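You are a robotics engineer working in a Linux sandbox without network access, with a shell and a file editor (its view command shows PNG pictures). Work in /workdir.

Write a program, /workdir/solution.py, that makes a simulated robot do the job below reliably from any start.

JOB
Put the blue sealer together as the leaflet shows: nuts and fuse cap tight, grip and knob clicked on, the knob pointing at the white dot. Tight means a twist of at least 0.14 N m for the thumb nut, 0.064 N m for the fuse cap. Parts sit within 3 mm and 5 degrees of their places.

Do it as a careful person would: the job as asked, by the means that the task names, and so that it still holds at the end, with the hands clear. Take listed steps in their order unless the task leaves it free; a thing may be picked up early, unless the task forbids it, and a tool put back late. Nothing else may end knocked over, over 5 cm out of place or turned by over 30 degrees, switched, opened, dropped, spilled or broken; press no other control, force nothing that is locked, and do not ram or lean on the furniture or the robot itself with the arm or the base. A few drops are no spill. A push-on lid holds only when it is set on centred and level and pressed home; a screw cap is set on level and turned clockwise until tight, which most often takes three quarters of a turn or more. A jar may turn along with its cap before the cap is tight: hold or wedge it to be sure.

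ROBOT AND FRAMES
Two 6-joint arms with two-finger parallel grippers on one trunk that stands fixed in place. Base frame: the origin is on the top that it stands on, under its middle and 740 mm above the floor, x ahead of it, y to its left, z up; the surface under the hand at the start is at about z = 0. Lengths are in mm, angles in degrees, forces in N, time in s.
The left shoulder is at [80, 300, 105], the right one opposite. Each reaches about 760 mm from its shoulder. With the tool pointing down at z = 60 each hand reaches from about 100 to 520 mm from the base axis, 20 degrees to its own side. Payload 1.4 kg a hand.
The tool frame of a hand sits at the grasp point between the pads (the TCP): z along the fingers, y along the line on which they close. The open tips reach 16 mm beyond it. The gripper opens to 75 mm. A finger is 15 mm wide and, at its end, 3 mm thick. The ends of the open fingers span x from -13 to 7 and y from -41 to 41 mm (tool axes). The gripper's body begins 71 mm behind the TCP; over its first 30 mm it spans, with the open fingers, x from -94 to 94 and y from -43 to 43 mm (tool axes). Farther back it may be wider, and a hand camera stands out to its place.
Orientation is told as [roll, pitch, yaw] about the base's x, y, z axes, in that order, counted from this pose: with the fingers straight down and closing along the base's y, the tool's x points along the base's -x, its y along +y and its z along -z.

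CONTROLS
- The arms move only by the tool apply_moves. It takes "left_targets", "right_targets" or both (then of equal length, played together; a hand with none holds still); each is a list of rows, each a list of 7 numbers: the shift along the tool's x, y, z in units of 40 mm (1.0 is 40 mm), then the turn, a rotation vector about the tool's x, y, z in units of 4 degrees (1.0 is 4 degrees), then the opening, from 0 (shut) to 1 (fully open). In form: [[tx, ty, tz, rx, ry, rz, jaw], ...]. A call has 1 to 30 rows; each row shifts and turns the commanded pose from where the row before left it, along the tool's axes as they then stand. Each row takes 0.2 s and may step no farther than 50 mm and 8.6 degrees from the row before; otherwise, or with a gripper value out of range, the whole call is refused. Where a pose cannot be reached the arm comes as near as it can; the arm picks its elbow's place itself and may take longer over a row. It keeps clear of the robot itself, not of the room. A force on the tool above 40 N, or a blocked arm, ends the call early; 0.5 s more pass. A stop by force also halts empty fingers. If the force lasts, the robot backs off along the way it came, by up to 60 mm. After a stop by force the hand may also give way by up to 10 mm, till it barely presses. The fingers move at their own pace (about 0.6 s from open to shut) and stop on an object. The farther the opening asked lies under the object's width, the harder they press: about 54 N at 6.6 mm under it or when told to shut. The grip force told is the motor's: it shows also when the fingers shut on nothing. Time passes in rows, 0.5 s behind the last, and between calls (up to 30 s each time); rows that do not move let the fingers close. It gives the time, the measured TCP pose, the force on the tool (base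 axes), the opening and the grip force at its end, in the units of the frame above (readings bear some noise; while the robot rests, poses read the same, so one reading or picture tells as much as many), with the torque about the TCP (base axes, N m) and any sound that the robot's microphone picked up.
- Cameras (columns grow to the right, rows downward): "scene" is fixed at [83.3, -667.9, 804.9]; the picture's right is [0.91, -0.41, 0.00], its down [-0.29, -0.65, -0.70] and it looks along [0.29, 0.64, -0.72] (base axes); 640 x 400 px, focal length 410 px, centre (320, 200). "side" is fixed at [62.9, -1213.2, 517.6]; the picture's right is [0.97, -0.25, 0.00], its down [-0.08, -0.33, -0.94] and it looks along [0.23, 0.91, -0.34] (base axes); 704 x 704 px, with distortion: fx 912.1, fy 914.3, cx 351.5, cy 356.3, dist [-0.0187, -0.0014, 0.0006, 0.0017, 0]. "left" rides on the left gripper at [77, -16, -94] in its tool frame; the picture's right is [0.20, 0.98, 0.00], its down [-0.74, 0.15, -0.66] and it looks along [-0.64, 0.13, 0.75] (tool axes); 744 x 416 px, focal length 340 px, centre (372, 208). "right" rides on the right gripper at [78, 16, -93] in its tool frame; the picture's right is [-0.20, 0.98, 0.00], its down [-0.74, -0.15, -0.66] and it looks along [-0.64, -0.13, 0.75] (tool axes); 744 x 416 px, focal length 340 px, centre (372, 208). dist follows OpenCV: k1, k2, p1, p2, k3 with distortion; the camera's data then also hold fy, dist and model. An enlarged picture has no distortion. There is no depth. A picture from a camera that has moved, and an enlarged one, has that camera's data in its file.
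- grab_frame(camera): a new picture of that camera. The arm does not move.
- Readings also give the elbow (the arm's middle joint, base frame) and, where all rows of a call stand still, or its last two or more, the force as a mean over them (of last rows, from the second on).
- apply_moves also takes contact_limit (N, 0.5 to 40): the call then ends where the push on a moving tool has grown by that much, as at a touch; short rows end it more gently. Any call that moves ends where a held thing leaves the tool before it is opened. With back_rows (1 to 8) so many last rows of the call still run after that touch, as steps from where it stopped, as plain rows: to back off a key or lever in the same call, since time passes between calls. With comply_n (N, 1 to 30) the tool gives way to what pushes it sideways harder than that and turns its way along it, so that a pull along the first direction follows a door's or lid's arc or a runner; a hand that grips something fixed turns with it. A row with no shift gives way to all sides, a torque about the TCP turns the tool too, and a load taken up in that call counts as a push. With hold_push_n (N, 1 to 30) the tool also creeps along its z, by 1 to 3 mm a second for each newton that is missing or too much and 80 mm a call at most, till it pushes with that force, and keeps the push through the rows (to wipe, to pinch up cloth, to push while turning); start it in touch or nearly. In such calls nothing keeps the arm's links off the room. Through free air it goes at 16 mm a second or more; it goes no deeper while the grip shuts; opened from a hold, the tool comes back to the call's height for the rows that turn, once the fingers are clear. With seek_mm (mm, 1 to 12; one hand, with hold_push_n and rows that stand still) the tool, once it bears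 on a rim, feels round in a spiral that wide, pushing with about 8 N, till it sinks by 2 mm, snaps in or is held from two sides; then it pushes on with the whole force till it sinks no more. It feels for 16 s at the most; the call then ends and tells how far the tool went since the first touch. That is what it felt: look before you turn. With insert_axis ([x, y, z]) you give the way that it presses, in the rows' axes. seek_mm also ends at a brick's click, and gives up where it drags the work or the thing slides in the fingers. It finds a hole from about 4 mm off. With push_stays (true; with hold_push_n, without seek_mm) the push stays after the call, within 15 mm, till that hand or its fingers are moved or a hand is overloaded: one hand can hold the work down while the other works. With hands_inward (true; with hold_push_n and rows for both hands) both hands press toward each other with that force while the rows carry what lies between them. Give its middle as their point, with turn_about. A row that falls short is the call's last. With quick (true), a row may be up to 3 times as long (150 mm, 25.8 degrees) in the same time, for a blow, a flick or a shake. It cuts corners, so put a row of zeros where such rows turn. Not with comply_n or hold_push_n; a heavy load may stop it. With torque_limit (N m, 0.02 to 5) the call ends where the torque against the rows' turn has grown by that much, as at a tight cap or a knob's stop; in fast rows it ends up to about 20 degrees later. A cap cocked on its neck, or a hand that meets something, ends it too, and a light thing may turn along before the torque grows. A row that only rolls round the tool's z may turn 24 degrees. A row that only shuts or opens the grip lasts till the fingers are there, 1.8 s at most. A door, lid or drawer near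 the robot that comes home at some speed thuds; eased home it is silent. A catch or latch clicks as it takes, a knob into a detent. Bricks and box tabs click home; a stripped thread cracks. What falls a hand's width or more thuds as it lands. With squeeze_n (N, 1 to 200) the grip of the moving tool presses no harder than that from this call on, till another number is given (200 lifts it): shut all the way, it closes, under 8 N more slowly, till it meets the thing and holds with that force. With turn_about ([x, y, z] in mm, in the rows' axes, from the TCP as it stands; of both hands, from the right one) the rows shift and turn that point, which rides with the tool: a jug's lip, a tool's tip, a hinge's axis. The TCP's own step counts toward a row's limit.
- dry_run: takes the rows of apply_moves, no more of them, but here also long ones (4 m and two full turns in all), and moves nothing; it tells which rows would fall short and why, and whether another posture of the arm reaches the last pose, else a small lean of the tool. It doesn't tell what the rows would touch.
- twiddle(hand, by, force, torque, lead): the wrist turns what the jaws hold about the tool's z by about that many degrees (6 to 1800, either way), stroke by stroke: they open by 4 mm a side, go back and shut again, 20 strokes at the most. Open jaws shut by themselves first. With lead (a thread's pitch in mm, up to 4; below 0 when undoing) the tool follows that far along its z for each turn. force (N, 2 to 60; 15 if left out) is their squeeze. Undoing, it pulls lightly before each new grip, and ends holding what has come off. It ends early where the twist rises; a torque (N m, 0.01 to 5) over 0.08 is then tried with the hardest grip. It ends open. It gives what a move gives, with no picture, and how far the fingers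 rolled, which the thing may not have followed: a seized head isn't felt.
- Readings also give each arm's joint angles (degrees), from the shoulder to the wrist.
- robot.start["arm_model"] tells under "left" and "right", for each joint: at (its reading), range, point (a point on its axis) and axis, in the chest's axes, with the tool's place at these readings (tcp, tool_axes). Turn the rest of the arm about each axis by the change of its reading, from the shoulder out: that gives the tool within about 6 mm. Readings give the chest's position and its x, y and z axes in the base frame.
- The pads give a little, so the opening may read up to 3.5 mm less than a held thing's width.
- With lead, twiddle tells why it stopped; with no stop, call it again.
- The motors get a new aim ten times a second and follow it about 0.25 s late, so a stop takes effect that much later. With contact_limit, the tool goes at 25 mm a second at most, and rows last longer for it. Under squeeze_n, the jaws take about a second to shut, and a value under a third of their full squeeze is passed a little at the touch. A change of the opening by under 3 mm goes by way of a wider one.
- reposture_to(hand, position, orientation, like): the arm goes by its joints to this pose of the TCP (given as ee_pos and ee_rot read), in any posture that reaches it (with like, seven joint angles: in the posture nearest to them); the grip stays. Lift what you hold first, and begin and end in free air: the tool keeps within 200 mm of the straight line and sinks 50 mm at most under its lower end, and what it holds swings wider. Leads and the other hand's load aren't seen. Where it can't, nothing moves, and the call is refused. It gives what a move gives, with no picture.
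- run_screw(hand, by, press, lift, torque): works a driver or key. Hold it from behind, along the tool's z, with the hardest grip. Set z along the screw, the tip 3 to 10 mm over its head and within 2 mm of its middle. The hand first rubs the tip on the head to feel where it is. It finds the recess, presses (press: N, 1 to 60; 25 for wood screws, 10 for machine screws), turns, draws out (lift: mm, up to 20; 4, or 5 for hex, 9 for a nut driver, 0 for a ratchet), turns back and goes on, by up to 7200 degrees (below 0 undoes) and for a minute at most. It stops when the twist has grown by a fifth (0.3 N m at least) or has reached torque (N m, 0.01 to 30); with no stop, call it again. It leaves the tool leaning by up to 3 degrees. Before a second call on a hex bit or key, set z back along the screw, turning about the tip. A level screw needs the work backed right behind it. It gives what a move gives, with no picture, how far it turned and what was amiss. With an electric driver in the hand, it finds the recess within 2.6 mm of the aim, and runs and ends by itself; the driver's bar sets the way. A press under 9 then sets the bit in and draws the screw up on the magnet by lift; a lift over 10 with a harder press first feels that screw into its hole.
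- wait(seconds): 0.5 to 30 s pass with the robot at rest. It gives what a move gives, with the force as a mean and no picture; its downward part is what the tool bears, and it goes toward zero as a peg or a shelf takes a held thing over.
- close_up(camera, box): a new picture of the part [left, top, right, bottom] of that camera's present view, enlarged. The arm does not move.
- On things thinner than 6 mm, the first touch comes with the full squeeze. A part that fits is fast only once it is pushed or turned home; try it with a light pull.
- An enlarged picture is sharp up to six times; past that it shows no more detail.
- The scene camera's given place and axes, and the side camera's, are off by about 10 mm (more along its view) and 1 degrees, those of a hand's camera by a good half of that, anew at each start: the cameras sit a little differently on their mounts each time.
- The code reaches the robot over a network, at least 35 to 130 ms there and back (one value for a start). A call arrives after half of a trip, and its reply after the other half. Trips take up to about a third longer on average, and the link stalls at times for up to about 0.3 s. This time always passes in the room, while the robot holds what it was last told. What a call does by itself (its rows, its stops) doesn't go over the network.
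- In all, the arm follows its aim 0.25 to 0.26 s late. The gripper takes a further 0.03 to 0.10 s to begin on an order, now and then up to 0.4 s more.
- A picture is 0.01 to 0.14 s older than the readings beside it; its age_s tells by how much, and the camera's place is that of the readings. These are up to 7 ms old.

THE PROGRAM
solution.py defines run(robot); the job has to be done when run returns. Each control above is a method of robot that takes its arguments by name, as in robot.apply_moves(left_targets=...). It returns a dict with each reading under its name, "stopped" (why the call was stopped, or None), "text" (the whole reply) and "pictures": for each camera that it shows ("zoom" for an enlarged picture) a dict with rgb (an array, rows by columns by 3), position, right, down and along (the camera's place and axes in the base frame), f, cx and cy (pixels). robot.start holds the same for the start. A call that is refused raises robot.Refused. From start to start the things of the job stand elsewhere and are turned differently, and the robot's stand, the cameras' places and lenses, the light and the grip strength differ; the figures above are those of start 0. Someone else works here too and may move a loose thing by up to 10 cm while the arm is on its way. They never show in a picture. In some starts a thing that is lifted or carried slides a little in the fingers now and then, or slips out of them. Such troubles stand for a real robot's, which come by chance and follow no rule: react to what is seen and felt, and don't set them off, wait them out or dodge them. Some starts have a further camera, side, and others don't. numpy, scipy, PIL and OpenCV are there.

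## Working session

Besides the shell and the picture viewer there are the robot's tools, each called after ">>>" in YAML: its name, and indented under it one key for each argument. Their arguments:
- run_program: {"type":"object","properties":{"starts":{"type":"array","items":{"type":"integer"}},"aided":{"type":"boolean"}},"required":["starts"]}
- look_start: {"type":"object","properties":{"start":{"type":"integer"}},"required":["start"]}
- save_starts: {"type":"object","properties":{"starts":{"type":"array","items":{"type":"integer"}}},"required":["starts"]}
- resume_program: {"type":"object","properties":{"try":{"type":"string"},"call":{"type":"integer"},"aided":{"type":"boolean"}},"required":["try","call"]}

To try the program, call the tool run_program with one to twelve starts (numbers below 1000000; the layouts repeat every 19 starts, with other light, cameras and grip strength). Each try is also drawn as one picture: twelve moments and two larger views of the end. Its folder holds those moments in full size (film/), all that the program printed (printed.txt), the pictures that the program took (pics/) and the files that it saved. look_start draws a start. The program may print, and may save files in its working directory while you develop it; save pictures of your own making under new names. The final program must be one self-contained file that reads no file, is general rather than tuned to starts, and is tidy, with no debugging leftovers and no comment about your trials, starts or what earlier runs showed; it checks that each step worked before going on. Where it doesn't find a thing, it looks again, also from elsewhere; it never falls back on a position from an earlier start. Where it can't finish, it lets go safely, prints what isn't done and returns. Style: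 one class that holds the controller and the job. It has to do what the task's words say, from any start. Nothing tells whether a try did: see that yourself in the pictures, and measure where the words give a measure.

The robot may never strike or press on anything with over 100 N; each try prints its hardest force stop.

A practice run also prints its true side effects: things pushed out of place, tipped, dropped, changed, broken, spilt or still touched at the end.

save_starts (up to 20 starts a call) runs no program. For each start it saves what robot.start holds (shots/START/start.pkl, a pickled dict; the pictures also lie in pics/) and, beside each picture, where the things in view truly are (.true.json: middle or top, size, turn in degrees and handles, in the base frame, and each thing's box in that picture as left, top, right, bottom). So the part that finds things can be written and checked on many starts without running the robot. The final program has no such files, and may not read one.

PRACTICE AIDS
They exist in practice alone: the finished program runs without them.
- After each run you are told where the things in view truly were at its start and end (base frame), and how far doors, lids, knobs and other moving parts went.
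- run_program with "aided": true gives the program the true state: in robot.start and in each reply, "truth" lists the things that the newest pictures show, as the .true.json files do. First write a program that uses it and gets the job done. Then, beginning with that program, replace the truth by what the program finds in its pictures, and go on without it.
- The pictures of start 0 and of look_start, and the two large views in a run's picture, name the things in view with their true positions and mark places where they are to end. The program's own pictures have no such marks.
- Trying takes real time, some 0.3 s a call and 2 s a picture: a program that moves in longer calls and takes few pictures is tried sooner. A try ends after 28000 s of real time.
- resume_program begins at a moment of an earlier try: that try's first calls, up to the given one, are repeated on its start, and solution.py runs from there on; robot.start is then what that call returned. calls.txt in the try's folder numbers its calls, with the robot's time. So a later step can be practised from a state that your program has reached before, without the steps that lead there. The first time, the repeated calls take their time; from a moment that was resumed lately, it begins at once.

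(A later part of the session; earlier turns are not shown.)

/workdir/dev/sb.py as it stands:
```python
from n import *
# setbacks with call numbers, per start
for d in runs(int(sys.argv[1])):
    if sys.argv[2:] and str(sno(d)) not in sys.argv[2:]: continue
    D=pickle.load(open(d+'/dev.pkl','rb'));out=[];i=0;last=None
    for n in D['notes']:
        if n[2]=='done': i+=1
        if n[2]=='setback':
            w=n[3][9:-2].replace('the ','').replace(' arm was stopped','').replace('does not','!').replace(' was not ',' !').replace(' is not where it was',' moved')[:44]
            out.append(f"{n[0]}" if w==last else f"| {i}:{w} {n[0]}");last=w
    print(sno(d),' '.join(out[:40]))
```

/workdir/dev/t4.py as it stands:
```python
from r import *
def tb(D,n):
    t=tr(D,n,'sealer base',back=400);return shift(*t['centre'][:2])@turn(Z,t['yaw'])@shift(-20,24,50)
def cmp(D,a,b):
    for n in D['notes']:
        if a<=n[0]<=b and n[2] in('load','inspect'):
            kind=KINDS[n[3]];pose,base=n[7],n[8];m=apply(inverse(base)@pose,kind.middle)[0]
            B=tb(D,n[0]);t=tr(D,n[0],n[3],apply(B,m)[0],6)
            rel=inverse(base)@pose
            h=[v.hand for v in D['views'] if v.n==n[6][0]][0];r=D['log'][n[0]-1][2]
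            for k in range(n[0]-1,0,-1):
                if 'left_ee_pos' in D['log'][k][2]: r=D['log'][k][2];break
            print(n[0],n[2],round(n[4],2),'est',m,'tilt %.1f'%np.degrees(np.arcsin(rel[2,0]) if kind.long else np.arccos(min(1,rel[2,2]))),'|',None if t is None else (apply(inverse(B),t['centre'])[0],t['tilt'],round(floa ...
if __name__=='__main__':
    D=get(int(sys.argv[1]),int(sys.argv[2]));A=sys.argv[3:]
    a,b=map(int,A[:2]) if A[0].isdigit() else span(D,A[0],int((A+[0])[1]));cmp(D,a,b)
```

>>> run_program:
  starts: [38,39,40,41,43,44,46,50,51,54,55,66]
  aided: true

```text
start 38: the program ran to its end; ended at 2649 s after 1808 calls; force stops 1, the hardest at 40 N; side effects: none; picture: runs/024_start38/film.png
truly, at the start (base frame, mm): sealer base middle [333.0, 37.0, 45.0], turned -91.0 degrees; insulating bar middle [208.0, 308.0, 7.0], turned -57.0 degrees; heating element middle [378.0, 318.0, 18.0], turned -91.0 degrees; strip cover middle [542.0, 327.0, 8.0], turned -136.0 degrees; clamp strip middle [582.0, -291.0, 4.0], turned -111.0 degrees; clamp strip middle [474.0, -270.0, 4.0], turned 87.0 degrees; fuse middle [314.0, 379.0, 24.0], turned 89.0 degrees; pressure arm middle [117.0, 42.0, 23.0], turned -91.0 degrees; hinge pin middle [204.0, 144.0, 7.0], turned 135.0 degrees; thumb nut middle [259.0, -174.0, 9.0], turned -91.0 degrees; thumb nut middle [176.0, -105.0, 9.0], turned 105.0 degrees; thumb nut middle [450.0, -107.0, 9.0], turned 159.0 degrees; thumb nut middle [422.0, -195.0, 9.0], turned -112.0 degrees; fuse cap middle [232.0, -365.0, 11.0], turned -101.0 degrees; timer knob middle [421.0, -273.0, 9.0], turned -80.0 degrees; palm grip middle [245.0, -238.0, 13.0], turned 89.0 degrees
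truly, at the end (base frame, mm): sealer base middle [333.0, 37.0, 45.0], turned -91.0 degrees; insulating bar middle [358.0, 56.0, 57.0], turned -91.0 degrees; heating element middle [357.0, 56.0, 62.0], turned 88.0 degrees; strip cover middle [358.0, 57.0, 58.0], turned 89.0 degrees; clamp strip middle [332.0, 58.0, 56.0], turned 89.0 degrees; clamp strip middle [383.0, 56.0, 56.0], turned 89.0 degrees; fuse middle [297.0, 116.0, 66.0], turned 50.0 degrees; pressure arm middle [117.0, 42.0, 23.0], turned -91.0 degrees; hinge pin middle [204.0, 152.0, 7.0], turned -158.0 degrees; thumb nut middle [360.0, 149.0, 75.0], turned -49.0 degrees; thumb nut middle [355.0, -35.0, 75.0], turned 58.0 degrees; thumb nut middle [332.0, 57.0, 69.0], turned 120.0 degrees; thumb nut middle [383.0, 56.0, 69.0], turned 56.0 degrees; fuse cap middle [232.0, -365.0, 11.0], turned -101.0 degrees; timer knob middle [294.0, 3.0, 59.0], turned -91.0 degrees; palm grip middle [245.0, -238.0, 13.0], turned 89.0 degrees
Setback: the left arm was stopped: out of reach
Setback: the left arm was stopped: out of reach
Setback: the base was not made out
Setback: there is no free way
Setback: the fuse cap does not sit in the fingers as it should
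Setback: the fuse cap was not caught
Setback: the fuse cap was not caught
Setback: the fuse cap was not caught
Setback: the fuse cap does not sit in the fingers as it should
Setback: the left arm was stopped: stopped in row 25 (left hand): the force on the tool passed its limit at 40 N (the readings are from after the stop); the commanded pose is now the measured one
Setback: the fuse cap was not caught
Setback: the fuse cap does not go in
Setback: the fuse cap does not sit right
Setback: the fingers lost the fuse cap
Setback: the fuse cap slipped out of the left hand
Setback: the fuse cap does not go in
Setback: the fuse cap does not go in
Setback: the fuse cap does not go in
Not done: fuse cap, pressure arm, hinge pin, palm grip.
bar58 element49 nut171 nut178 cover53 strip46 strip44 nut185 nut172 fuse36 knob53 fuse6 fuse7 fuse10 fuse8 fuse6
sim 2649 cpu 452 real 4355 {'apply_moves': 2985, 'reposture_to': 10, 'grab_frame': 361, 'close_up': 305} calls 1808

start 39: the program ran to its end; ended at 2092 s after 1472 calls; force stops 0; side effects: none; picture: runs/024_start39/film.png
truly, at the start (base frame, mm): sealer base middle [393.0, 136.0, 45.0], turned -92.0 degrees; insulating bar middle [271.0, 129.0, 7.0], turned 80.0 degrees; heating element middle [348.0, 419.0, 18.0], turned -86.0 degrees; strip cover middle [548.0, 400.0, 8.0], turned 13.0 degrees; clamp strip middle [130.0, -61.0, 4.0], turned -142.0 degrees; clamp strip middle [596.0, -160.0, 4.0], turned 144.0 degrees; fuse middle [279.0, 474.0, 24.0], turned 94.0 degrees; pressure arm middle [217.0, 239.0, 23.0], turned -89.0 degrees; hinge pin middle [126.0, 190.0, 7.0], turned 146.0 degrees; thumb nut middle [188.0, 52.0, 9.0], turned -95.0 degrees; thumb nut middle [325.0, -57.0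, 9.0], turned -74.0 degrees; thumb nut middle [282.0, -23.0, 9.0], turned -2.0 degrees; thumb nut middle [282.0, -128.0, 9.0], turned 146.0 degrees; fuse cap middle [230.0, -84.0, 11.0], turned -79.0 degrees; timer knob middle [393.0, -100.0, 9.0], turned -116.0 degrees; palm grip middle [172.0, -175.0, 13.0], turned 179.0 degrees
truly, at the end (base frame, mm): sealer base middle [392.0, 136.0, 45.0], turned -92.0 degrees; insulating bar middle [417.0, 156.0, 57.0], turned 88.0 degrees; heating element middle [416.0, 155.0, 62.0], turned 88.0 degrees; strip cover middle [417.0, 156.0, 58.0], turned -92.0 degrees; clamp strip middle [443.0, 155.0, 56.0], turned -92.0 degrees; clamp strip middle [392.0, 156.0, 56.0], turned -91.0 degrees; fuse middle [356.0, 215.0, 66.0], turned 15.0 degrees; pressure arm middle [416.0, 143.0, 90.0], turned -91.0 degrees; hinge pin middle [406.0, 11.0, 78.0], turned -91.0 degrees; thumb nut middle [414.0, 64.0, 75.0], turned -50.0 degrees; thumb nut middle [442.0, 155.0, 69.0], turned -128.0 degrees; thumb nut middle [419.0, 247.0, 75.0], turned 15.0 degrees; thumb nut middle [391.0, 156.0, 69.0], turned 167.0 degrees; fuse cap middle [357.0, 215.0, 77.0], turned -33.0 degrees; timer knob middle [353.0, 102.0, 59.0], turned -93.0 degrees; palm grip middle [418.0, 264.0, 116.0], turned 28.0 degrees
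Setback: the clamp strip slipped out of the left hand
Setback: the right arm was stopped: out of reach
Setback: the fuse cap does not go in
The sealer is put together.
bar97 element52 nut183 nut165 cover77 strip79 strip133 nut190 nut176 fuse63 knob76 fuse8 cap117 arm58 pin271 grip115
sim 2092 cpu 223 real 3312 {'apply_moves': 2317, 'reposture_to': 11, 'grab_frame': 306, 'close_up': 274} calls 1472

start 40: the program ran to its end; ended at 1821 s after 1344 calls; force stops 0; side effects: none; picture: runs/024_start40/film.png
truly, at the start (base frame, mm): sealer base middle [370.0, 42.0, 45.0], turned -97.0 degrees; insulating bar middle [119.0, 36.0, 7.0], turned 68.0 degrees; heating element middle [396.0, 312.0, 18.0], turned -94.0 degrees; strip cover middle [559.0, 311.0, 8.0], turned -13.0 degrees; clamp strip middle [407.0, -263.0, 4.0], turned -91.0 degrees; clamp strip middle [522.0, -276.0, 4.0], turned -21.0 degrees; fuse middle [336.0, 377.0, 24.0], turned 86.0 degrees; pressure arm middle [236.0, 53.0, 23.0], turned -91.0 degrees; thumb nut middle [160.0, -88.0, 9.0], turned 57.0 degrees; thumb nut middle [311.0, -198.0, 9.0], turned -15.0 degrees; thumb nut middle [420.0, -151.0, 9.0], turned -134.0 degrees; thumb nut middle [244.0, -132.0, 9.0], turned 107.0 degrees; fuse cap middle [309.0, -264.0, 11.0], turned 58.0 degrees; timer knob middle [325.0, -317.0, 9.0], turned 101.0 degrees; palm grip middle [252.0, -275.0, 13.0], turned 87.0 degrees; parts board middle [361.0, 315.0, 12.0], turned -94.0 degrees
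truly, at the end (base frame, mm): sealer base middle [370.0, 42.0, 45.0], turned -98.0 degrees; insulating bar middle [396.0, 59.0, 57.0], turned 83.0 degrees; heating element middle [396.0, 59.0, 62.0], turned 83.0 degrees; strip cover middle [397.0, 59.0, 58.0], turned -98.0 degrees; clamp strip middle [371.0, 62.0, 56.0], turned -97.0 degrees; clamp strip middle [422.0, 55.0, 56.0], turned 83.0 degrees; fuse middle [343.0, 125.0, 66.0], turned 68.0 degrees; pressure arm middle [395.0, 46.0, 90.0], turned -97.0 degrees; hinge pin middle [370.0, -84.0, 78.0], turned -97.0 degrees; thumb nut middle [408.0, 150.0, 75.0], turned -1.0 degrees; thumb nut middle [371.0, 62.0, 69.0], turned 87.0 degrees; thumb nut middle [422.0, 56.0, 69.0], turned -133.0 degrees; thumb nut middle [384.0, -32.0, 75.0], turned 74.0 degrees; fuse cap middle [343.0, 125.0, 77.0], turned 97.0 degrees; timer knob middle [328.0, 13.0, 59.0], turned -97.0 degrees; palm grip middle [411.0, 166.0, 116.0], turned -176.0 degrees
Setback: the base was not made out
The sealer is put together.
bar112 element70 nut182 nut198 cover64 strip67 strip51 nut184 nut180 fuse42 knob46 cap131 arm72 pin152 grip122
sim 1821 cpu 215 real 2911 {'apply_moves': 2008, 'reposture_to': 8, 'grab_frame': 260, 'close_up': 226} calls 1344

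start 41: the program ran to its end; ended at 2063 s after 1456 calls; force stops 0; side effects: none; picture: runs/024_start41/film.png
truly, at the start (base frame, mm): sealer base middle [412.0, 316.0, 45.0], turned -88.0 degrees; insulating bar middle [118.0, 454.0, 7.0], turned -104.0 degrees; heating element middle [308.0, 614.0, 18.0], turned -89.0 degrees; strip cover middle [446.0, 581.0, 8.0], turned 91.0 degrees; clamp strip middle [555.0, 6.0, 4.0], turned 175.0 degrees; clamp strip middle [458.0, 24.0, 4.0], turned -85.0 degrees; fuse middle [241.0, 673.0, 24.0], turned 91.0 degrees; pressure arm middle [265.0, 296.0, 23.0], turned -95.0 degrees; hinge pin middle [533.0, 644.0, 7.0], turned -10.0 degrees; thumb nut middle [124.0, 197.0, 9.0], turned -95.0 degrees; thumb nut middle [388.0, 20.0, 9.0], turned 76.0 degrees; thumb nut middle [302.0, 121.0, 9.0], turned 101.0 degrees; thumb nut middle [294.0, 33.0, 9.0], turned 70.0 degrees; fuse cap middle [187.0, 14.0, 11.0], turned -59.0 degrees; timer knob middle [333.0, -18.0, 9.0], turned 7.0 degrees; palm grip middle [98.0, 102.0, 13.0], turned -27.0 degrees
truly, at the end (base frame, mm): sealer base middle [412.0, 316.0, 45.0], turned -88.0 degrees; insulating bar middle [435.0, 337.0, 57.0], turned 92.0 degrees; heating element middle [436.0, 337.0, 62.0], turned 92.0 degrees; strip cover middle [436.0, 337.0, 58.0], turned -88.0 degrees; clamp strip middle [410.0, 336.0, 56.0], turned -88.0 degrees; clamp strip middle [461.0, 338.0, 56.0], turned -88.0 degrees; fuse middle [371.0, 393.0, 66.0], turned 46.0 degrees; pressure arm middle [436.0, 325.0, 90.0], turned -88.0 degrees; hinge pin middle [433.0, 192.0, 78.0], turned -87.0 degrees; thumb nut middle [410.0, 336.0, 69.0], turned 146.0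 degrees; thumb nut middle [461.0, 338.0, 69.0], turned -1.0 degrees; thumb nut middle [439.0, 245.0, 75.0], turned -157.0 degrees; thumb nut middle [433.0, 429.0, 75.0], turned 67.0 degrees; fuse cap middle [372.0, 393.0, 77.0], turned 19.0 degrees; timer knob middle [376.0, 280.0, 59.0], turned -89.0 degrees; palm grip middle [432.0, 445.0, 116.0], turned -84.0 degrees
Setback: the thumb nut is not where it was
Setback: the clamp strip was not caught
Setback: the right arm was stopped: out of reach
The sealer is put together.
bar91 element138 nut199 nut172 cover73 strip73 strip90 nut214 nut183 fuse68 knob58 cap114 arm76 pin217 grip89
sim 2063 cpu 244 real 3194 {'apply_moves': 2206, 'reposture_to': 12, 'grab_frame': 298, 'close_up': 240} calls 1456

start 43: the program ran to its end; ended at 2131 s after 1174 calls; force stops 7, the hardest at 45 N; side effects: ss nut0 is still touched; picture: runs/024_start43/film.png
truly, at the start (base frame, mm): sealer base middle [409.0, 231.0, 45.0], turned -90.0 degrees; insulating bar middle [60.0, 463.0, 7.0], turned -107.0 degrees; heating element middle [392.0, 503.0, 18.0], turned -93.0 degrees; strip cover middle [574.0, 512.0, 8.0], turned 54.0 degrees; clamp strip middle [403.0, -23.0, 4.0], turned -89.0 degrees; clamp strip middle [553.0, -106.0, 4.0], turned 29.0 degrees; fuse middle [330.0, 566.0, 24.0], turned 87.0 degrees; pressure arm middle [220.0, 190.0, 23.0], turned -91.0 degrees; hinge pin middle [143.0, 248.0, 7.0], turned 125.0 degrees; thumb nut middle [284.0, 72.0, 9.0], turned 107.0 degrees; thumb nut middle [293.0, -29.0, 9.0], turned 70.0 degrees; thumb nut middle [327.0, 49.0, 9.0], turned -178.0 degrees; thumb nut middle [267.0, 122.0, 9.0], turned -127.0 degrees; fuse cap middle [173.0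, -74.0, 11.0], turned 77.0 degrees; timer knob middle [381.0, -129.0, 9.0], turned -2.0 degrees; palm grip middle [228.0, -15.0, 13.0], turned -63.0 degrees
truly, at the end (base frame, mm): sealer base middle [334.0, 122.0, 45.0], turned -61.0 degrees; insulating bar middle [345.0, 151.0, 57.0], turned 119.0 degrees; heating element middle [345.0, 151.0, 62.0], turned 119.0 degrees; strip cover middle [342.0, 156.0, 58.0], turned -61.0 degrees; clamp strip middle [368.0, 163.0, 56.0], turned -60.0 degrees; clamp strip middle [323.0, 139.0, 56.0], turned 119.0 degrees; fuse middle [330.0, 566.0, 24.0], turned 87.0 degrees; pressure arm middle [94.0, 160.0, 14.0], turned -59.0 degrees; hinge pin middle [28.0, 186.0, 7.0], turned 99.0 degrees; thumb nut middle [301.0, 231.0, 75.0], turned 120.0 degrees; thumb nut middle [340.0, 27.0, 10.0], turned -41.0 degrees; thumb nut middle [390.0, 70.0, 75.0], turned -44.0 degrees; thumb nut middle [367.0, 163.0, 69.0], turned 164.0 degrees; fuse cap middle [173.0, -74.0, 11.0], turned 77.0 degrees; timer knob middle [381.0, -129.0, 9.0], turned -2.0 degrees; palm grip middle [228.0, -15.0, 13.0], turned -63.0 degrees
Setback: the thumb nut is not where it was
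Setback: the thumb nut slipped out of the left hand
Setback: the thumb nut was not caught
Setback: the thumb nut was not caught
Setback: the thumb nut was not caught
Setback: the thumb nut slipped out of the left hand
Setback: the base was not made out
Setback: the base was not found
Setback: the thumb nut was not caught
Setback: the base was not made out
Setback: the left arm was stopped: stopped in row 4 (left hand): the force on the tool passed its limit at 40 N (the readings are from after the stop); the commanded pose is now the measured one
Setback: the base was not found
Setback: the base was not found
Setback: the base was not found
Setback: the thumb nut was not caught
Setback: the base was not made out
Setback: the left arm was stopped: stopped in row 17 (left hand): the force on the tool passed its limit at 42 N (the readings are from after the stop); the commanded pose is now the measured one
Setback: the left arm was stopped: stopped in row 16 (left hand): the force on the tool passed its limit at 42 N (the readings are from after the stop); the commanded pose is now the measured one
Setback: the left arm was stopped: stopped in row 17 (left hand): the force on the tool passed its limit at 40 N (the readings are from after the stop); the commanded pose is now the measured one
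Setback: the left arm was stopped: stopped in row 18 (left hand): the force on the tool passed its limit at 41 N (the readings are from after the stop); the commanded pose is now the measured one
Not done: thumb nut, fuse, timer knob, fuse cap, pressure arm, hinge pin, palm grip.
bar60 element55 nut196 nut168 cover60 strip54 strip85 nut189
sim 2131 cpu 462 real 3304 {'apply_moves': 2144, 'reposture_to': 23, 'grab_frame': 247, 'close_up': 167} calls 1174

start 44: the program ran to its end; ended at 2366 s after 1733 calls; force stops 0; side effects: none; picture: runs/024_start44/film.png
truly, at the start (base frame, mm): sealer base middle [408.0, -2.0, 45.0], turned -88.0 degrees; insulating bar middle [163.0, 260.0, 7.0], turned -56.0 degrees; heating element middle [356.0, 288.0, 18.0], turned -100.0 degrees; strip cover middle [498.0, 325.0, 8.0], turned -16.0 degrees; clamp strip middle [218.0, -341.0, 4.0], turned 178.0 degrees; clamp strip middle [592.0, -256.0, 4.0], turned -54.0 degrees; fuse middle [302.0, 358.0, 24.0], turned 80.0 degrees; pressure arm middle [154.0, 29.0, 23.0], turned -79.0 degrees; hinge pin middle [297.0, 285.0, 15.0], turned 94.0 degrees; thumb nut middle [284.0, -82.0, 9.0], turned -38.0 degrees; thumb nut middle [255.0, -133.0, 9.0], turned -84.0 degrees; thumb nut middle [294.0, -184.0, 9.0], turned 14.0 degrees; thumb nut middle [296.0, -241.0, 9.0], turned -164.0 degrees; fuse cap middle [419.0, -284.0, 11.0], turned 31.0 degrees; timer knob middle [358.0, -253.0, 9.0], turned -10.0 degrees; palm grip middle [83.0, -154.0, 13.0], turned -16.0 degrees
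truly, at the end (base frame, mm): sealer base middle [409.0, -2.0, 45.0], turned -88.0 degrees; insulating bar middle [432.0, 18.0, 57.0], turned 92.0 degrees; heating element middle [433.0, 19.0, 62.0], turned 92.0 degrees; strip cover middle [432.0, 3.0, 58.0], turned -88.0 degrees; clamp strip middle [457.0, 19.0, 56.0], turned 92.0 degrees; clamp strip middle [407.0, 18.0, 56.0], turned 92.0 degrees; fuse middle [368.0, 74.0, 66.0], turned 69.0 degrees; pressure arm middle [432.0, 6.0, 90.0], turned -88.0 degrees; hinge pin middle [430.0, -126.0, 78.0], turned -87.0 degrees; thumb nut middle [435.0, -73.0, 75.0], turned -83.0 degrees; thumb nut middle [428.0, 111.0, 75.0], turned -78.0 degrees; thumb nut middle [457.0, 20.0, 69.0], turned -33.0 degrees; thumb nut middle [406.0, 18.0, 69.0], turned 66.0 degrees; fuse cap middle [368.0, 74.0, 77.0], turned 45.0 degrees; timer knob middle [372.0, -39.0, 59.0], turned -88.0 degrees; palm grip middle [428.0, 127.0, 116.0], turned 34.0 degrees
Setback: the fingers did not get round the heating element
Setback: the heating element was not caught
Setback: the fuse was not found
Setback: the fuse cap is not down on its seat
Setback: the palm grip does not sit right
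Setback: the base was not made out
The sealer is put together.
bar52 element100 nut180 nut178 cover74 strip65 strip69 nut237 nut187 fuse122 knob52 cap46 arm52 pin130 grip37
sim 2366 cpu 292 real 3693 {'apply_moves': 2583, 'reposture_to': 7, 'grab_frame': 354, 'close_up': 254} calls 1733

start 46: the program ran to its end; ended at 2280 s after 1526 calls; force stops 0; side effects: none; picture: runs/024_start46/film.png
truly, at the start (base frame, mm): sealer base middle [404.0, 235.0, 45.0], turned -93.0 degrees; insulating bar middle [150.0, 476.0, 7.0], turned 59.0 degrees; heating element middle [405.0, 511.0, 18.0], turned -89.0 degrees; strip cover middle [524.0, 559.0, 8.0], turned 116.0 degrees; clamp strip middle [168.0, 113.0, 4.0], turned 74.0 degrees; clamp strip middle [560.0, -91.0, 4.0], turned -131.0 degrees; fuse middle [339.0, 570.0, 24.0], turned 91.0 degrees; pressure arm middle [244.0, 340.0, 23.0], turned 97.0 degrees; hinge pin middle [325.0, 450.0, 16.0], turned 2.0 degrees; thumb nut middle [289.0, 136.0, 9.0], turned -133.0 degrees; thumb nut middle [348.0, -85.0, 9.0], turned 83.0 degrees; thumb nut middle [278.0, -1.0, 9.0], turned 155.0 degrees; thumb nut middle [434.0, -37.0, 9.0], turned -32.0 degrees; fuse cap middle [304.0, -119.0, 11.0], turned -163.0 degrees; timer knob middle [400.0, -132.0, 9.0], turned 110.0 degrees; palm grip middle [165.0, -15.0, 13.0], turned -175.0 degrees
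truly, at the end (base frame, mm): sealer base middle [404.0, 235.0, 45.0], turned -93.0 degrees; insulating bar middle [429.0, 253.0, 57.0], turned 87.0 degrees; heating element middle [429.0, 254.0, 62.0], turned 86.0 degrees; strip cover middle [430.0, 252.0, 58.0], turned -93.0 degrees; clamp strip middle [455.0, 251.0, 56.0], turned 86.0 degrees; clamp strip middle [405.0, 254.0, 56.0], turned -93.0 degrees; fuse middle [371.0, 315.0, 66.0], turned 116.0 degrees; pressure arm middle [429.0, 241.0, 90.0], turned -93.0 degrees; hinge pin middle [413.0, 109.0, 78.0], turned -93.0 degrees; thumb nut middle [424.0, 162.0, 75.0], turned -124.0 degrees; thumb nut middle [455.0, 252.0, 69.0], turned 85.0 degrees; thumb nut middle [435.0, 345.0, 75.0], turned 168.0 degrees; thumb nut middle [404.0, 255.0, 69.0], turned -67.0 degrees; fuse cap middle [371.0, 315.0, 77.0], turned -125.0 degrees; timer knob middle [364.0, 202.0, 59.0], turned -94.0 degrees; palm grip middle [436.0, 361.0, 116.0], turned -118.0 degrees
Setback: the insulating bar was not caught
Setback: the strip cover was not caught
Setback: the fingers did not get round the strip cover
Setback: the clamp strip was not caught
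Setback: the right arm was stopped: out of reach
The sealer is put together.
bar111 element78 nut195 nut182 cover75 strip60 strip119 nut197 nut209 fuse51 knob92 cap118 arm129 pin122 grip92
sim 2280 cpu 338 real 3455 {'apply_moves': 2295, 'reposture_to': 11, 'grab_frame': 339, 'close_up': 254} calls 1526

start 50: the program ran to its end; ended at 1780 s after 1271 calls; force stops 0; side effects: none; picture: runs/024_start50/film.png
truly, at the start (base frame, mm): sealer base middle [399.0, 227.0, 45.0], turned -92.0 degrees; insulating bar middle [55.0, 449.0, 7.0], turned -111.0 degrees; heating element middle [362.0, 506.0, 18.0], turned -78.0 degrees; strip cover middle [443.0, 500.0, 8.0], turned -91.0 degrees; clamp strip middle [416.0, -139.0, 4.0], turned -177.0 degrees; clamp strip middle [437.0, -24.0, 4.0], turned 77.0 degrees; fuse middle [286.0, 551.0, 24.0], turned 102.0 degrees; pressure arm middle [152.0, 269.0, 23.0], turned 91.0 degrees; hinge pin middle [190.0, 505.0, 7.0], turned 42.0 degrees; thumb nut middle [253.0, 116.0, 9.0], turned 81.0 degrees; thumb nut middle [201.0, 41.0, 9.0], turned 96.0 degrees; thumb nut middle [372.0, 37.0, 9.0], turned 114.0 degrees; thumb nut middle [277.0, -8.0, 9.0], turned -178.0 degrees; fuse cap middle [240.0, -50.0, 11.0], turned 47.0 degrees; timer knob middle [312.0, -57.0, 9.0], turned -39.0 degrees; palm grip middle [128.0, 20.0, 13.0], turned -77.0 degrees
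truly, at the end (base frame, mm): sealer base middle [399.0, 227.0, 45.0], turned -92.0 degrees; insulating bar middle [424.0, 247.0, 57.0], turned 88.0 degrees; heating element middle [423.0, 245.0, 62.0], turned 88.0 degrees; strip cover middle [423.0, 245.0, 58.0], turned 88.0 degrees; clamp strip middle [399.0, 247.0, 56.0], turned -92.0 degrees; clamp strip middle [449.0, 246.0, 56.0], turned 89.0 degrees; fuse middle [363.0, 306.0, 66.0], turned 134.0 degrees; pressure arm middle [422.0, 232.0, 90.0], turned -92.0 degrees; hinge pin middle [412.0, 101.0, 78.0], turned -91.0 degrees; thumb nut middle [398.0, 247.0, 69.0], turned 86.0 degrees; thumb nut middle [421.0, 154.0, 75.0], turned 171.0 degrees; thumb nut middle [449.0, 246.0, 69.0], turned 41.0 degrees; thumb nut middle [426.0, 338.0, 75.0], turned -166.0 degrees; fuse cap middle [363.0, 306.0, 77.0], turned 105.0 degrees; timer knob middle [360.0, 193.0, 59.0], turned -92.0 degrees; palm grip middle [426.0, 353.0, 116.0], turned 132.0 degrees
The sealer is put together.
bar66 element55 nut184 nut183 cover58 strip60 strip72 nut190 nut193 fuse50 knob57 cap116 arm114 pin100 grip106
sim 1780 cpu 205 real 2947 {'apply_moves': 2001, 'reposture_to': 9, 'grab_frame': 302, 'close_up': 247} calls 1271

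start 51: the program ran to its end; ended at 1824 s after 1340 calls; force stops 0; side effects: none; picture: runs/024_start51/film.png
truly, at the start (base frame, mm): sealer base middle [361.0, 134.0, 45.0], turned -90.0 degrees; insulating bar middle [481.0, 240.0, 7.0], turned 94.0 degrees; heating element middle [385.0, 399.0, 18.0], turned -91.0 degrees; strip cover middle [542.0, 403.0, 8.0], turned 165.0 degrees; clamp strip middle [404.0, -100.0, 4.0], turned -87.0 degrees; clamp strip middle [526.0, -221.0, 4.0], turned 145.0 degrees; fuse middle [321.0, 460.0, 24.0], turned 89.0 degrees; pressure arm middle [137.0, 48.0, 23.0], turned 85.0 degrees; hinge pin middle [232.0, 362.0, 7.0], turned 35.0 degrees; thumb nut middle [255.0, 41.0, 9.0], turned -176.0 degrees; thumb nut middle [224.0, -3.0, 9.0], turned -140.0 degrees; thumb nut middle [356.0, -46.0, 9.0], turned 90.0 degrees; thumb nut middle [290.0, -97.0, 9.0], turned 62.0 degrees; fuse cap middle [95.0, -155.0, 11.0], turned -24.0 degrees; timer knob middle [473.0, -101.0, 9.0], turned -18.0 degrees; palm grip middle [212.0, -138.0, 13.0], turned -11.0 degrees
truly, at the end (base frame, mm): sealer base middle [362.0, 134.0, 45.0], turned -90.0 degrees; insulating bar middle [386.0, 155.0, 57.0], turned 90.0 degrees; heating element middle [386.0, 154.0, 62.0], turned 90.0 degrees; strip cover middle [385.0, 155.0, 58.0], turned 90.0 degrees; clamp strip middle [412.0, 155.0, 56.0], turned -90.0 degrees; clamp strip middle [361.0, 154.0, 56.0], turned -89.0 degrees; fuse middle [323.0, 212.0, 66.0], turned 88.0 degrees; pressure arm middle [384.0, 141.0, 90.0], turned -89.0 degrees; hinge pin middle [379.0, 9.0, 78.0], turned -89.0 degrees; thumb nut middle [385.0, 247.0, 75.0], turned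 -159.0 degrees; thumb nut middle [386.0, 63.0, 75.0], turned -79.0 degrees; thumb nut middle [360.0, 154.0, 69.0], turned 168.0 degrees; thumb nut middle [411.0, 155.0, 69.0], turned 11.0 degrees; fuse cap middle [323.0, 212.0, 77.0], turned -144.0 degrees; timer knob middle [324.0, 99.0, 59.0], turned -90.0 degrees; palm grip middle [382.0, 262.0, 116.0], turned -56.0 degrees
Setback: the left arm was stopped: out of reach
Setback: the palm grip does not sit right
The sealer is put together.
bar76 element58 nut192 nut168 cover50 strip120 strip92 nut188 nut191 fuse47 knob60 cap168 arm74 pin120 grip36
sim 1824 cpu 213 real 2962 {'apply_moves': 2009, 'reposture_to': 10, 'grab_frame': 285, 'close_up': 253} calls 1340

start 54: the program ran to its end; ended at 2254 s after 1571 calls; force stops 0; side effects: none; picture: runs/024_start54/film.png
truly, at the start (base frame, mm): sealer base middle [414.0, 314.0, 45.0], turned -90.0 degrees; insulating bar middle [156.0, 517.0, 7.0], turned -51.0 degrees; heating element middle [363.0, 607.0, 18.0], turned -75.0 degrees; strip cover middle [461.0, 566.0, 8.0], turned -91.0 degrees; clamp strip middle [393.0, 75.0, 4.0], turned 79.0 degrees; clamp strip middle [477.0, 84.0, 4.0], turned -84.0 degrees; pressure arm middle [154.0, 250.0, 23.0], turned -93.0 degrees; hinge pin middle [219.0, 651.0, 7.0], turned 171.0 degrees; thumb nut middle [249.0, 226.0, 9.0], turned 101.0 degrees; thumb nut middle [211.0, 133.0, 9.0], turned 119.0 degrees; thumb nut middle [272.0, 146.0, 9.0], turned 85.0 degrees; thumb nut middle [318.0, 152.0, 9.0], turned -114.0 degrees; fuse cap middle [322.0, 60.0, 11.0], turned -146.0 degrees; timer knob middle [317.0, 5.0, 9.0], turned 42.0 degrees; palm grip middle [223.0, 31.0, 13.0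], turned 46.0 degrees; black divider middle [393.0, -167.0, 20.0], turned -90.0 degrees
truly, at the end (base frame, mm): sealer base middle [413.0, 314.0, 45.0], turned -90.0 degrees; insulating bar middle [437.0, 334.0, 57.0], turned 90.0 degrees; heating element middle [437.0, 333.0, 62.0], turned -90.0 degrees; strip cover middle [437.0, 334.0, 58.0], turned -89.0 degrees; clamp strip middle [463.0, 333.0, 56.0], turned 91.0 degrees; clamp strip middle [411.0, 333.0, 56.0], turned 91.0 degrees; pressure arm middle [437.0, 322.0, 90.0], turned -90.0 degrees; hinge pin middle [431.0, 189.0, 78.0], turned 94.0 degrees; thumb nut middle [412.0, 334.0, 69.0], turned 57.0 degrees; thumb nut middle [438.0, 242.0, 75.0], turned 149.0 degrees; thumb nut middle [463.0, 334.0, 69.0], turned 74.0 degrees; thumb nut middle [437.0, 426.0, 75.0], turned -131.0 degrees; fuse cap middle [375.0, 392.0, 77.0], turned -104.0 degrees; timer knob middle [376.0, 279.0, 59.0], turned -89.0 degrees; palm grip middle [436.0, 443.0, 116.0], turned 61.0 degrees; cream divider middle [273.0, -167.0, 20.0], turned -90.0 degrees
Setback: the pressure arm does not sit right
Setback: the hinge pin slipped out of the left hand
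Setback: the right arm was stopped: out of reach
Setback: the palm grip does not go in
Setback: the base was not made out
Setback: the base was not made out
The sealer is put together.
bar107 element53 nut191 nut171 cover54 strip97 strip53 nut197 nut172 fuse51 knob69 cap129 arm10 pin106 grip91
sim 2254 cpu 241 real 3541 {'apply_moves': 2490, 'reposture_to': 10, 'grab_frame': 305, 'close_up': 281} calls 1571

start 55: the program ran to its end; ended at 2255 s after 1646 calls; force stops 0; side effects: none; picture: runs/024_start55/film.png
truly, at the start (base frame, mm): sealer base middle [382.0, 138.0, 45.0], turned -81.0 degrees; insulating bar middle [152.0, 390.0, 7.0], turned 8.0 degrees; heating element middle [360.0, 411.0, 18.0], turned -93.0 degrees; strip cover middle [490.0, 433.0, 8.0], turned 54.0 degrees; clamp strip middle [400.0, -133.0, 4.0], turned -88.0 degrees; clamp strip middle [513.0, -167.0, 4.0], turned -171.0 degrees; fuse middle [298.0, 474.0, 24.0], turned 87.0 degrees; pressure arm middle [169.0, 192.0, 23.0], turned 78.0 degrees; hinge pin middle [214.0, 400.0, 21.0], turned 98.0 degrees; thumb nut middle [265.0, 56.0, 9.0], turned 71.0 degrees; thumb nut middle [229.0, -85.0, 9.0], turned -21.0 degrees; thumb nut middle [230.0, -31.0, 9.0], turned -26.0 degrees; thumb nut middle [458.0, -109.0, 9.0], turned -124.0 degrees; fuse cap middle [323.0, -162.0, 11.0], turned -140.0 degrees; timer knob middle [450.0, -227.0, 9.0], turned 3.0 degrees; palm grip middle [212.0, -182.0, 13.0], turned 28.0 degrees
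truly, at the end (base frame, mm): sealer base middle [382.0, 138.0, 45.0], turned -81.0 degrees; insulating bar middle [403.0, 162.0, 57.0], turned 99.0 degrees; heating element middle [403.0, 162.0, 62.0], turned 99.0 degrees; strip cover middle [403.0, 160.0, 58.0], turned -81.0 degrees; clamp strip middle [428.0, 165.0, 56.0], turned -81.0 degrees; clamp strip middle [378.0, 158.0, 56.0], turned -81.0 degrees; fuse middle [333.0, 209.0, 66.0], turned 97.0 degrees; pressure arm middle [405.0, 150.0, 90.0], turned -81.0 degrees; hinge pin middle [418.0, 18.0, 78.0], turned 100.0 degrees; thumb nut middle [389.0, 253.0, 75.0], turned 78.0 degrees; thumb nut middle [428.0, 166.0, 69.0], turned -80.0 degrees; thumb nut middle [417.0, 71.0, 75.0], turned 25.0 degrees; thumb nut middle [378.0, 158.0, 69.0], turned -122.0 degrees; fuse cap middle [333.0, 209.0, 77.0], turned -81.0 degrees; timer knob middle [350.0, 98.0, 59.0], turned -80.0 degrees; palm grip middle [387.0, 269.0, 116.0], turned 38.0 degrees
Setback: the fingers did not get round the clamp strip
Setback: the clamp strip slipped out of the right hand
Setback: the clamp strip was not caught
Setback: the hinge pin does not sit in the fingers as it should
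Setback: the palm grip does not go in
The sealer is put together.
bar83 element60 nut187 nut169 cover56 strip66 strip114 nut174 nut163 fuse42 knob50 cap127 arm55 pin278 grip84
sim 2255 cpu 257 real 3677 {'apply_moves': 2595, 'reposture_to': 9, 'grab_frame': 330, 'close_up': 292} calls 1646

start 66: the program ran to its end; ended at 3605 s after 1830 calls; force stops 0; side effects: none; picture: runs/024_start66/film.png
truly, at the start (base frame, mm): sealer base middle [357.0, 343.0, 45.0], turned -87.0 degrees; insulating bar middle [72.0, 513.0, 7.0], turned 66.0 degrees; heating element middle [334.0, 613.0, 18.0], turned -87.0 degrees; strip cover middle [445.0, 580.0, 8.0], turned -73.0 degrees; clamp strip middle [440.0, 79.0, 4.0], turned -62.0 degrees; clamp strip middle [593.0, 27.0, 4.0], turned -83.0 degrees; fuse middle [265.0, 670.0, 24.0], turned 93.0 degrees; pressure arm middle [189.0, 299.0, 23.0], turned 73.0 degrees; hinge pin middle [484.0, 519.0, 7.0], turned 176.0 degrees; thumb nut middle [278.0, 159.0, 9.0], turned 79.0 degrees; thumb nut middle [312.0, 24.0, 9.0], turned 93.0 degrees; thumb nut middle [319.0, 152.0, 9.0], turned 62.0 degrees; thumb nut middle [360.0, 108.0, 9.0], turned 148.0 degrees; fuse cap middle [130.0, 77.0, 11.0], turned -97.0 degrees; timer knob middle [355.0, 58.0, 9.0], turned 98.0 degrees; palm grip middle [249.0, 78.0, 13.0], turned 95.0 degrees
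truly, at the end (base frame, mm): sealer base middle [357.0, 343.0, 45.0], turned -87.0 degrees; insulating bar middle [72.0, 513.0, 7.0], turned 66.0 degrees; heating element middle [387.0, 586.0, 5.0], turned -118.0 degrees; strip cover middle [453.0, 582.0, 8.0], turned -74.0 degrees; clamp strip middle [440.0, 79.0, 4.0], turned -62.0 degrees; clamp strip middle [593.0, 27.0, 4.0], turned -83.0 degrees; fuse middle [271.0, 671.0, 24.0], turned 87.0 degrees; pressure arm middle [189.0, 299.0, 23.0], turned 73.0 degrees; hinge pin middle [493.0, 517.0, 7.0], turned -166.0 degrees; thumb nut middle [278.0, 159.0, 9.0], turned 79.0 degrees; thumb nut middle [312.0, 24.0, 9.0], turned 93.0 degrees; thumb nut middle [319.0, 152.0, 9.0], turned 62.0 degrees; thumb nut middle [360.0, 108.0, 9.0], turned 148.0 degrees; fuse cap middle [130.0, 77.0, 11.0], turned -97.0 degrees; timer knob middle [355.0, 58.0, 9.0], turned 98.0 degrees; palm grip middle [249.0, 78.0, 13.0], turned 95.0 degrees
Setback: the insulating bar was not caught
Setback: the insulating bar could not be taken in a way that suits its place
Setback: the insulating bar could not be taken in a way that suits its place
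Setback: the insulating bar was not found
Setback: the insulating bar was not caught
Setback: the insulating bar was not found
Setback: the insulating bar was not found
Setback: the insulating bar was not caught
Setback: the insulating bar was not caught
ENOUGH

sim 3605 cpu 1058 real 4733 {'apply_moves': 2540, 'reposture_to': 1, 'grab_frame': 792, 'close_up': 61} calls 1830
```

```bash
cd /workdir/dev; export OMP_NUM_THREADS=1; python v.py 24; python sb.py 24
```

```text
38 bar[0.6,0.7,0.0] element[0.6,-0.3,0.0] nut[-0.4,-0.7,0.0] nut[-0.5,1.0,0.0] cover[-0.4,0.6,-0.5] strip[0.1,0.2,1.0] strip[-1.0,0.1,1.0] nut[0.1,0.2,1.0] nut[0.0,0.2,1.0] fuse[-0.4,0.6,0.0] knob[-0.3,-0.4,0.6] cap? arm? pin? grip?
39 bar[-0.9,0.3,0.0] element[0.2,-0.7,0.0] nut[-0.8,0.5,0.0] nut[0.1,-0.9,0.0] cover[-0.9,0.3,-0.5] strip[-0.8,0.8,1.0] strip[0.0,0.8,1.0] nut[-0.7,-0.2,1.0] nut[0.0,-0.2,1.0] fuse[0.3,-0.7,0.0] knob[0.3,0.2,0.6] cap[0.3,0.3,0.9] arm[-0.8,-0.3,0.1] pin[-0.6,0.4,0.3]y-89t7 grip[-0.3,-2.5,0.1]
40 bar[-0.5,-0.6,0.0] element[-0.5,-0.6,0.0] nut[-0.7,0.2,0.0] nut[-0.2,-1.4,0.0] cover[-0.6,0.4,-0.5] strip[-0.1,0.2,1.0] strip[0.1,-0.3,1.0] nut[-1.1,0.0,1.0] nut[0.1,-0.3,1.0] fuse[-0.4,-0.3,0.0] knob[-0.4,0.4,0.6] cap[-0.4,-0.3,0.9] arm[-0.4,0.2,0.1] pin[-0.2,-0.5,0.3]y-89t30 grip[0.0,-0.7,0.1]
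41 bar[-0.2,-0.3,0.0] element[-0.1,0.7,0.0] nut[-0.1,0.5,0.0] nut[-0.2,0.9,0.0] cover[-0.1,0.7,-0.5] strip[-0.3,0.2,1.0] strip[-0.1,0.2,1.0] nut[-0.3,0.2,1.0] nut[-0.1,0.2,1.0] fuse[-0.4,-0.3,0.0] knob[-0.3,0.8,0.6] cap[-0.3,0.7,0.9] arm[-1.2,0.3,0.1] pin[-0.3,-1.3,0.3]y-89t27 grip[0.3,0.5,0.1]
43 bar[-0.0,-0.3,0.0] element[-0.0,-0.3,0.0] nut[0.6,-0.2,0.0] nut[0.7,-0.0,0.0] cover[-5.9,-0.5,-0.5] strip[0.6,0.1,1.0] strip[-0.2,0.1,1.0] nut[0.1,-0.8,1.0] nut? fuse? knob? cap? arm? pin? grip?
44 bar[0.8,-0.3,0.0] element[-0.1,0.7,0.0] nut[-0.1,-0.5,0.0] nut[-0.3,-1.1,0.0] cover[15.8,-0.8,-0.5] strip[0.7,-0.8,1.0] strip[-0.1,0.2,1.0] nut[-0.3,-0.8,1.0] nut[-0.1,-0.8,1.0] fuse[0.6,-0.3,0.0] knob[0.7,-0.3,0.6] cap[0.6,-0.3,0.9] arm[-0.2,-0.7,0.1] pin[-0.3,-1.3,0.3]y-89t8 grip[0.2,-0.5,0.1]
46 bar[0.7,0.0,0.0] element[-0.3,-0.0,0.0] nut[-0.1,-0.2,0.0] nut[0.5,1.2,0.0] cover[1.7,1.1,-0.5] strip[1.4,0.6,1.0] strip[1.0,1.5,1.0] nut[0.4,0.5,1.0] nut[0.0,0.5,1.0] fuse[-0.2,0.9,0.0] knob[0.0,-0.2,0.6] cap[-0.2,0.9,0.9] arm[-0.3,0.7,0.1] pin[0.4,-2.4,0.3]y-90t24 grip[1.0,1.4,0.1]
50 bar[-0.9,0.3,0.0] element[1.2,-0.6,0.0] nut[0.2,0.5,0.0] nut[0.1,-0.9,0.0] cover[1.2,-0.6,-0.5] strip[-0.7,-0.2,1.0] strip[0.0,0.8,1.0] nut[-0.7,-0.2,1.0] nut[0.0,-0.2,1.0] fuse[0.3,-0.7,0.0] knob[0.3,0.2,0.6] cap[0.3,-0.7,0.9] arm[1.2,-1.2,0.1] pin[0.5,-0.6,0.3]y-89t36 grip[1.6,-1.4,0.1]
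51 bar[-1.0,0.0,0.0] element[0.0,0.0,0.0] nut[-1.0,0.0,0.0] nut[-1.0,-1.0,0.0] cover[-1.0,-1.0,-0.5] strip[-1.0,0.5,1.0] strip[0.0,0.5,1.0] nut[-1.0,-0.5,1.0] nut[0.0,-0.5,1.0] fuse[0.0,-1.0,0.0] knob[-0.0,0.0,0.6] cap[0.0,-1.0,0.9] arm[0.0,-2.0,0.1] pin[0.0,-1.0,0.3]y-89t30 grip[0.5,-4.0,0.1]
54 bar[0.0,0.0,0.0] element[1.0,0.0,0.0] nut[0.0,1.0,0.0] nut[0.0,0.0,0.0] cover[0.0,0.0,-0.5] strip[1.0,0.5,1.0] strip[1.0,-0.5,1.0] nut[0.0,0.5,1.0] nut[0.0,0.5,1.0] fuse[0.0,0.0,0.0] knob[0.0,1.0,0.6] cap[0.0,0.0,0.9] arm[-1.0,0.0,0.1] pin[0.0,0.0,0.3]y94t112 grip[-0.5,-1.0,0.1]
55 bar[-0.4,0.5,0.0] element[-0.4,0.5,0.0] nut[-0.3,0.1,0.0] nut[-0.5,0.9,0.0] cover[1.6,0.2,-0.5] strip[0.5,0.2,1.0]t180 strip[-0.4,0.7,1.0] nut[-0.5,0.3,1.0] nut[-0.4,0.7,1.0] fuse[0.2,0.7,0.0] knob[-0.5,0.1,0.6] cap[0.2,0.7,0.9] arm[-1.3,0.6,0.1] pin[-0.8,-1.2,0.3]y91t142 grip[-0.1,1.4,0.1]
66 bar? element? nut? nut? cover? strip? strip? nut? nut? fuse? knob? cap? arm? pin? grip?
38 | 3:left: out of reach 285 301 | 5:base !made out 527 | 6:there is no free way 601 | 11:fuse cap ! sit in fingers as it should 1013 | 12:fuse cap !caught 1067 1109 1136 | 12:fuse cap ! sit in fingers as it should 1252 | 12:left: stopped in row 25 (left hand): force o 1255 | 13:fuse cap !caught 1298 | 13:fuse cap ! go in 1424 | 14:fuse cap ! sit right 1487 | 14:fingers lost fuse cap 1505 | 14:fuse cap slipped out of left hand 1540 | 14:fuse cap ! go in 1673 1737 1800
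39 | 5:clamp strip slipped out of left hand 471 | 6:right: out of reach 535 | 11:fuse cap ! go in 1039
40 | 10:base !made out 912
41 | 2:thumb nut moved 235 | 5:clamp strip !caught 573 | 13:right: out of reach 1228
43 | 7:thumb nut moved 567 | 7:thumb nut slipped out of left hand 594 | 8:thumb nut !caught 743 782 819 | 8:thumb nut slipped out of left hand 853 | 8:base !made out 878 | 8:base !found 889 | 8:thumb nut !caught 998 | 8:base !made out 1049 | 8:left: stopped in row 4 (left hand): force on 1051 | 8:base !found 1060 1062 1064 | 8:thumb nut !caught 1127 | 8:base !made out 1162 | 8:left: stopped in row 17 (left hand): force o 1165 | 8:left: stopped in row 16 (left hand): force o 1168 | 8:left: stopped in row 17 (left hand): force o 1171 | 8:left: stopped in row 18 (left hand): force o 1174
44 | 1:fingers did not get round heating element 129 | 1:heating element !caught 174 | 9:fuse !found 1080 | 11:fuse cap is not down on its seat 1354 | 14:palm grip ! sit right 1666 | 14:base !made out 1702
46 | 0:insulating bar !caught 85 | 4:strip cover !caught 526 | 4:fingers did not get round strip cover 560 | 6:clamp strip !caught 696 | 6:right: out of reach 701
50 
51 | 14:left: out of reach 1259 | 14:palm grip ! sit right 1315
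54 | 12:pressure arm ! sit right 1113 | 13:hinge pin slipped out of left hand 1163 | 14:right: out of reach 1246 | 14:palm grip ! go in 1416 | 14:base !made out 1450 1485
55 | 5:fingers did not get round clamp strip 484 | 6:clamp strip slipped out of right hand 571 | 6:clamp strip !caught 590 | 13:hinge pin ! sit in fingers as it should 1181 | 14:palm grip ! go in 1574
66 | 0:insulating bar !caught 117 | 0:insulating bar could not be taken in a way t 488 924 | 0:insulating bar !found 1003 | 0:insulating bar !caught 1095 | 0:insulating bar !found 1382 1445 | 0:insulating bar !caught 1598 1809
```

```bash
cd /workdir/dev; export OMP_NUM_THREADS=1; python n.py 24 66 0 330 | cut -c1-200 | head -70; cat tr.py; cat mi.py
```

```text
18 19 misfit 1 0.05 0.03
20 25 misfit 2 0.14 0.07
22 30 misfit 3 0.24 0.18
24 38 misfit 4 0.58 0.38
27 47 misfit 5 0.52 0.3
29 49 misfit 6 0.48 0.22
31 56 misfit 7 0.47 0.28
33 61 misfit 8 0.52 0.3
55 106 misfit 46 0.65 0.36
66 143 misfit 46 0.6 0.35
77 173 misfit 48 0.58 0.31
110 249 examined insulating bar [0.41] [253.3 584.1   7. ] [ 0. -0.  1.]
110 249 plan insulating bar left 9.23 False False 0.94 True
112 254 before insulating bar 0.38 [ 6.7 -0.5  0.  -0.  -0.   0.4] 112
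   arr | 1.8 1.0
117 262 gripped insulating bar 0.2 [ 0.5 -0.3 -1.4 -0.2  0.1 -0. ]
117 262 setback Setback('the insulating bar was not caught')
133 291 guess insulating bar
133 291 examined insulating bar [0.35] [362.  647.8 -36.2] [0.1 0.1 1. ]
171 370 guess insulating bar
171 370 examined insulating bar [0.46] [348.5 651.2   7. ] [0. 0. 1.]
171 370 drag insulating bar [348.5 651.2   7. ] [ 38.9 -38.9   0. ]
173 377 rub insulating bar left 0.97 0.97 [-1.7 -1.4  0.  -0.   0.1  0.4]
   arr | 1.8 2.0 1.0
179 391 rubbed [-36.3 -38.9  -0.7  -0.2   0.6   0.2] [-2.3 -0.7 -0.9]
265 570 guess insulating bar
265 570 examined insulating bar [0.38] [313.4 705.2   7. ] [0. 0. 1.]
281 599 guess insulating bar
281 599 examined insulating bar [0.49] [349.1 633.9   7. ] [0. 0. 1.]
281 599 drag insulating bar [349.1 633.9   7. ] [ 38.9 -38.9   0. ]
283 610 rub insulating bar left 0.9 1.0 [ 2.8 -2.1 -0.   0.   0.   0.7]
   arr | 1.9 0.5
288 622 rubbed [-53.9  12.4   9.1   0.2  -0.2  -0.1] [-1.3 -1.1  0.3]
from n import *
r,s,a,b=map(int,sys.argv[1:5]);names=sys.argv[5:]
D=get(r,s)
last={}
ns={}
for n in D['notes']:
    if n[2] not in KINDS and n[2] not in('arrive','base'): ns.setdefault(n[0],[]).append(n)
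for i,(name,k,rep) in enumerate(D['log'],1):
    if not a<=i<=b: continue
    ch=''
    for t in rep.get('truth') or []:
        if any(x in t['name'] for x in names):
            key=(tuple(t['centre']),t.get('yaw'),t.get('tilt'))
            if key not in last.setdefault(t['name'],set()): ch+=f" {t['name'].split()[-1]}{[round(c) for c in t['centre']]}y{t.get('yaw'):.0f}t{t.get('tilt',0):.0f}";last[t['name']].add(key)
    if name=='apply_moves':
        h='left' if 'left_targets' in k else 'right'
        print(i,h[0],len(k[h+'_targets']),round(rep['time']),np.round(rep[h+'_ee_pos']),np.round(rep[h+'_ee_rot']),np.round(rep[h+'_wrist_force']),rep[h+'_grip_width'],rep.get('heard') or '',(rep['stopped'] or '')[:70],[x for x in rep if 'reach' in x or 'leant' in x] or '',ch)
    elif ch: print(i,name,ch)
    for n in ns.get(i,[]):
        print('      >',*[(round(float(x),2) if isinstance(x,float) else [round(float(y),2) for y in x] if isinstance(x,list) else x) for x in n[2:] if not(isinstance(x,np.ndarray) and x.ndim>1 or isinstance(x,list) and isinstance(x[0],int) or x is None)])
"""mi.py RUN START a b : in-hand measures against truth"""
from n import *
r,s,a,b=map(int,sys.argv[1:5]);D=get(r,s)
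def tr(i,name):
    for j in range(i-1,max(i-6,0),-1):
        T=D['log'][j][2].get('truth')
        if T:
            B=[t for t in T if t['name']=='sealer base'];P=[t for t in T if t['name']==name]
            if B and P:
                base=shift(*B[0]['centre'][:2])@turn(Z,B[0]['yaw'])@shift(-20,24,50)
                return [(apply(inverse(base),[p['centre']])[0].round(1),round((p['yaw']-B[0]['yaw']+180)%360-180),round(p.get('tilt',0))) for p in P]
    return []
for n in D['notes']:
    if not a<=n[0]<=b: continue
    if n[2]=='load':
        k=KINDS[n[3]];mid=apply(inverse(n[8])@n[7],k.middle)[0];t=min(tr(n[0],n[3]),key=lambda t:length(t[0]-mid),default=None)
        rep=next(D['log'][j][2] for j in range(n[0]-1,0,-1) if 'left_wrist_force' in D['log'][j][2])
        print(n[0],'load',round(n[4],2),n[5],np.round(n[9],2).tolist(),'est',mid,round(yaw_of(inverse(n[8])@n[7]),1),'true',*(t or ()),'F',np.round(max(rep['left_wrist_force'],rep['right_wrist_force'],key=lambda f:length(f))))
    elif n[2]=='misses': print('       miss',np.round(n[3:5],1))
    elif n[2] in('setback','plan','gripped','inspect','done','rub','rubbed','drag'): print(n[0],*[(round(float(x),2) if isinstance(x,float) else x) for x in n[2:] if not(isinstance(x,np.ndarray) and x.ndim>1 or isinstance(x,list))])
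```

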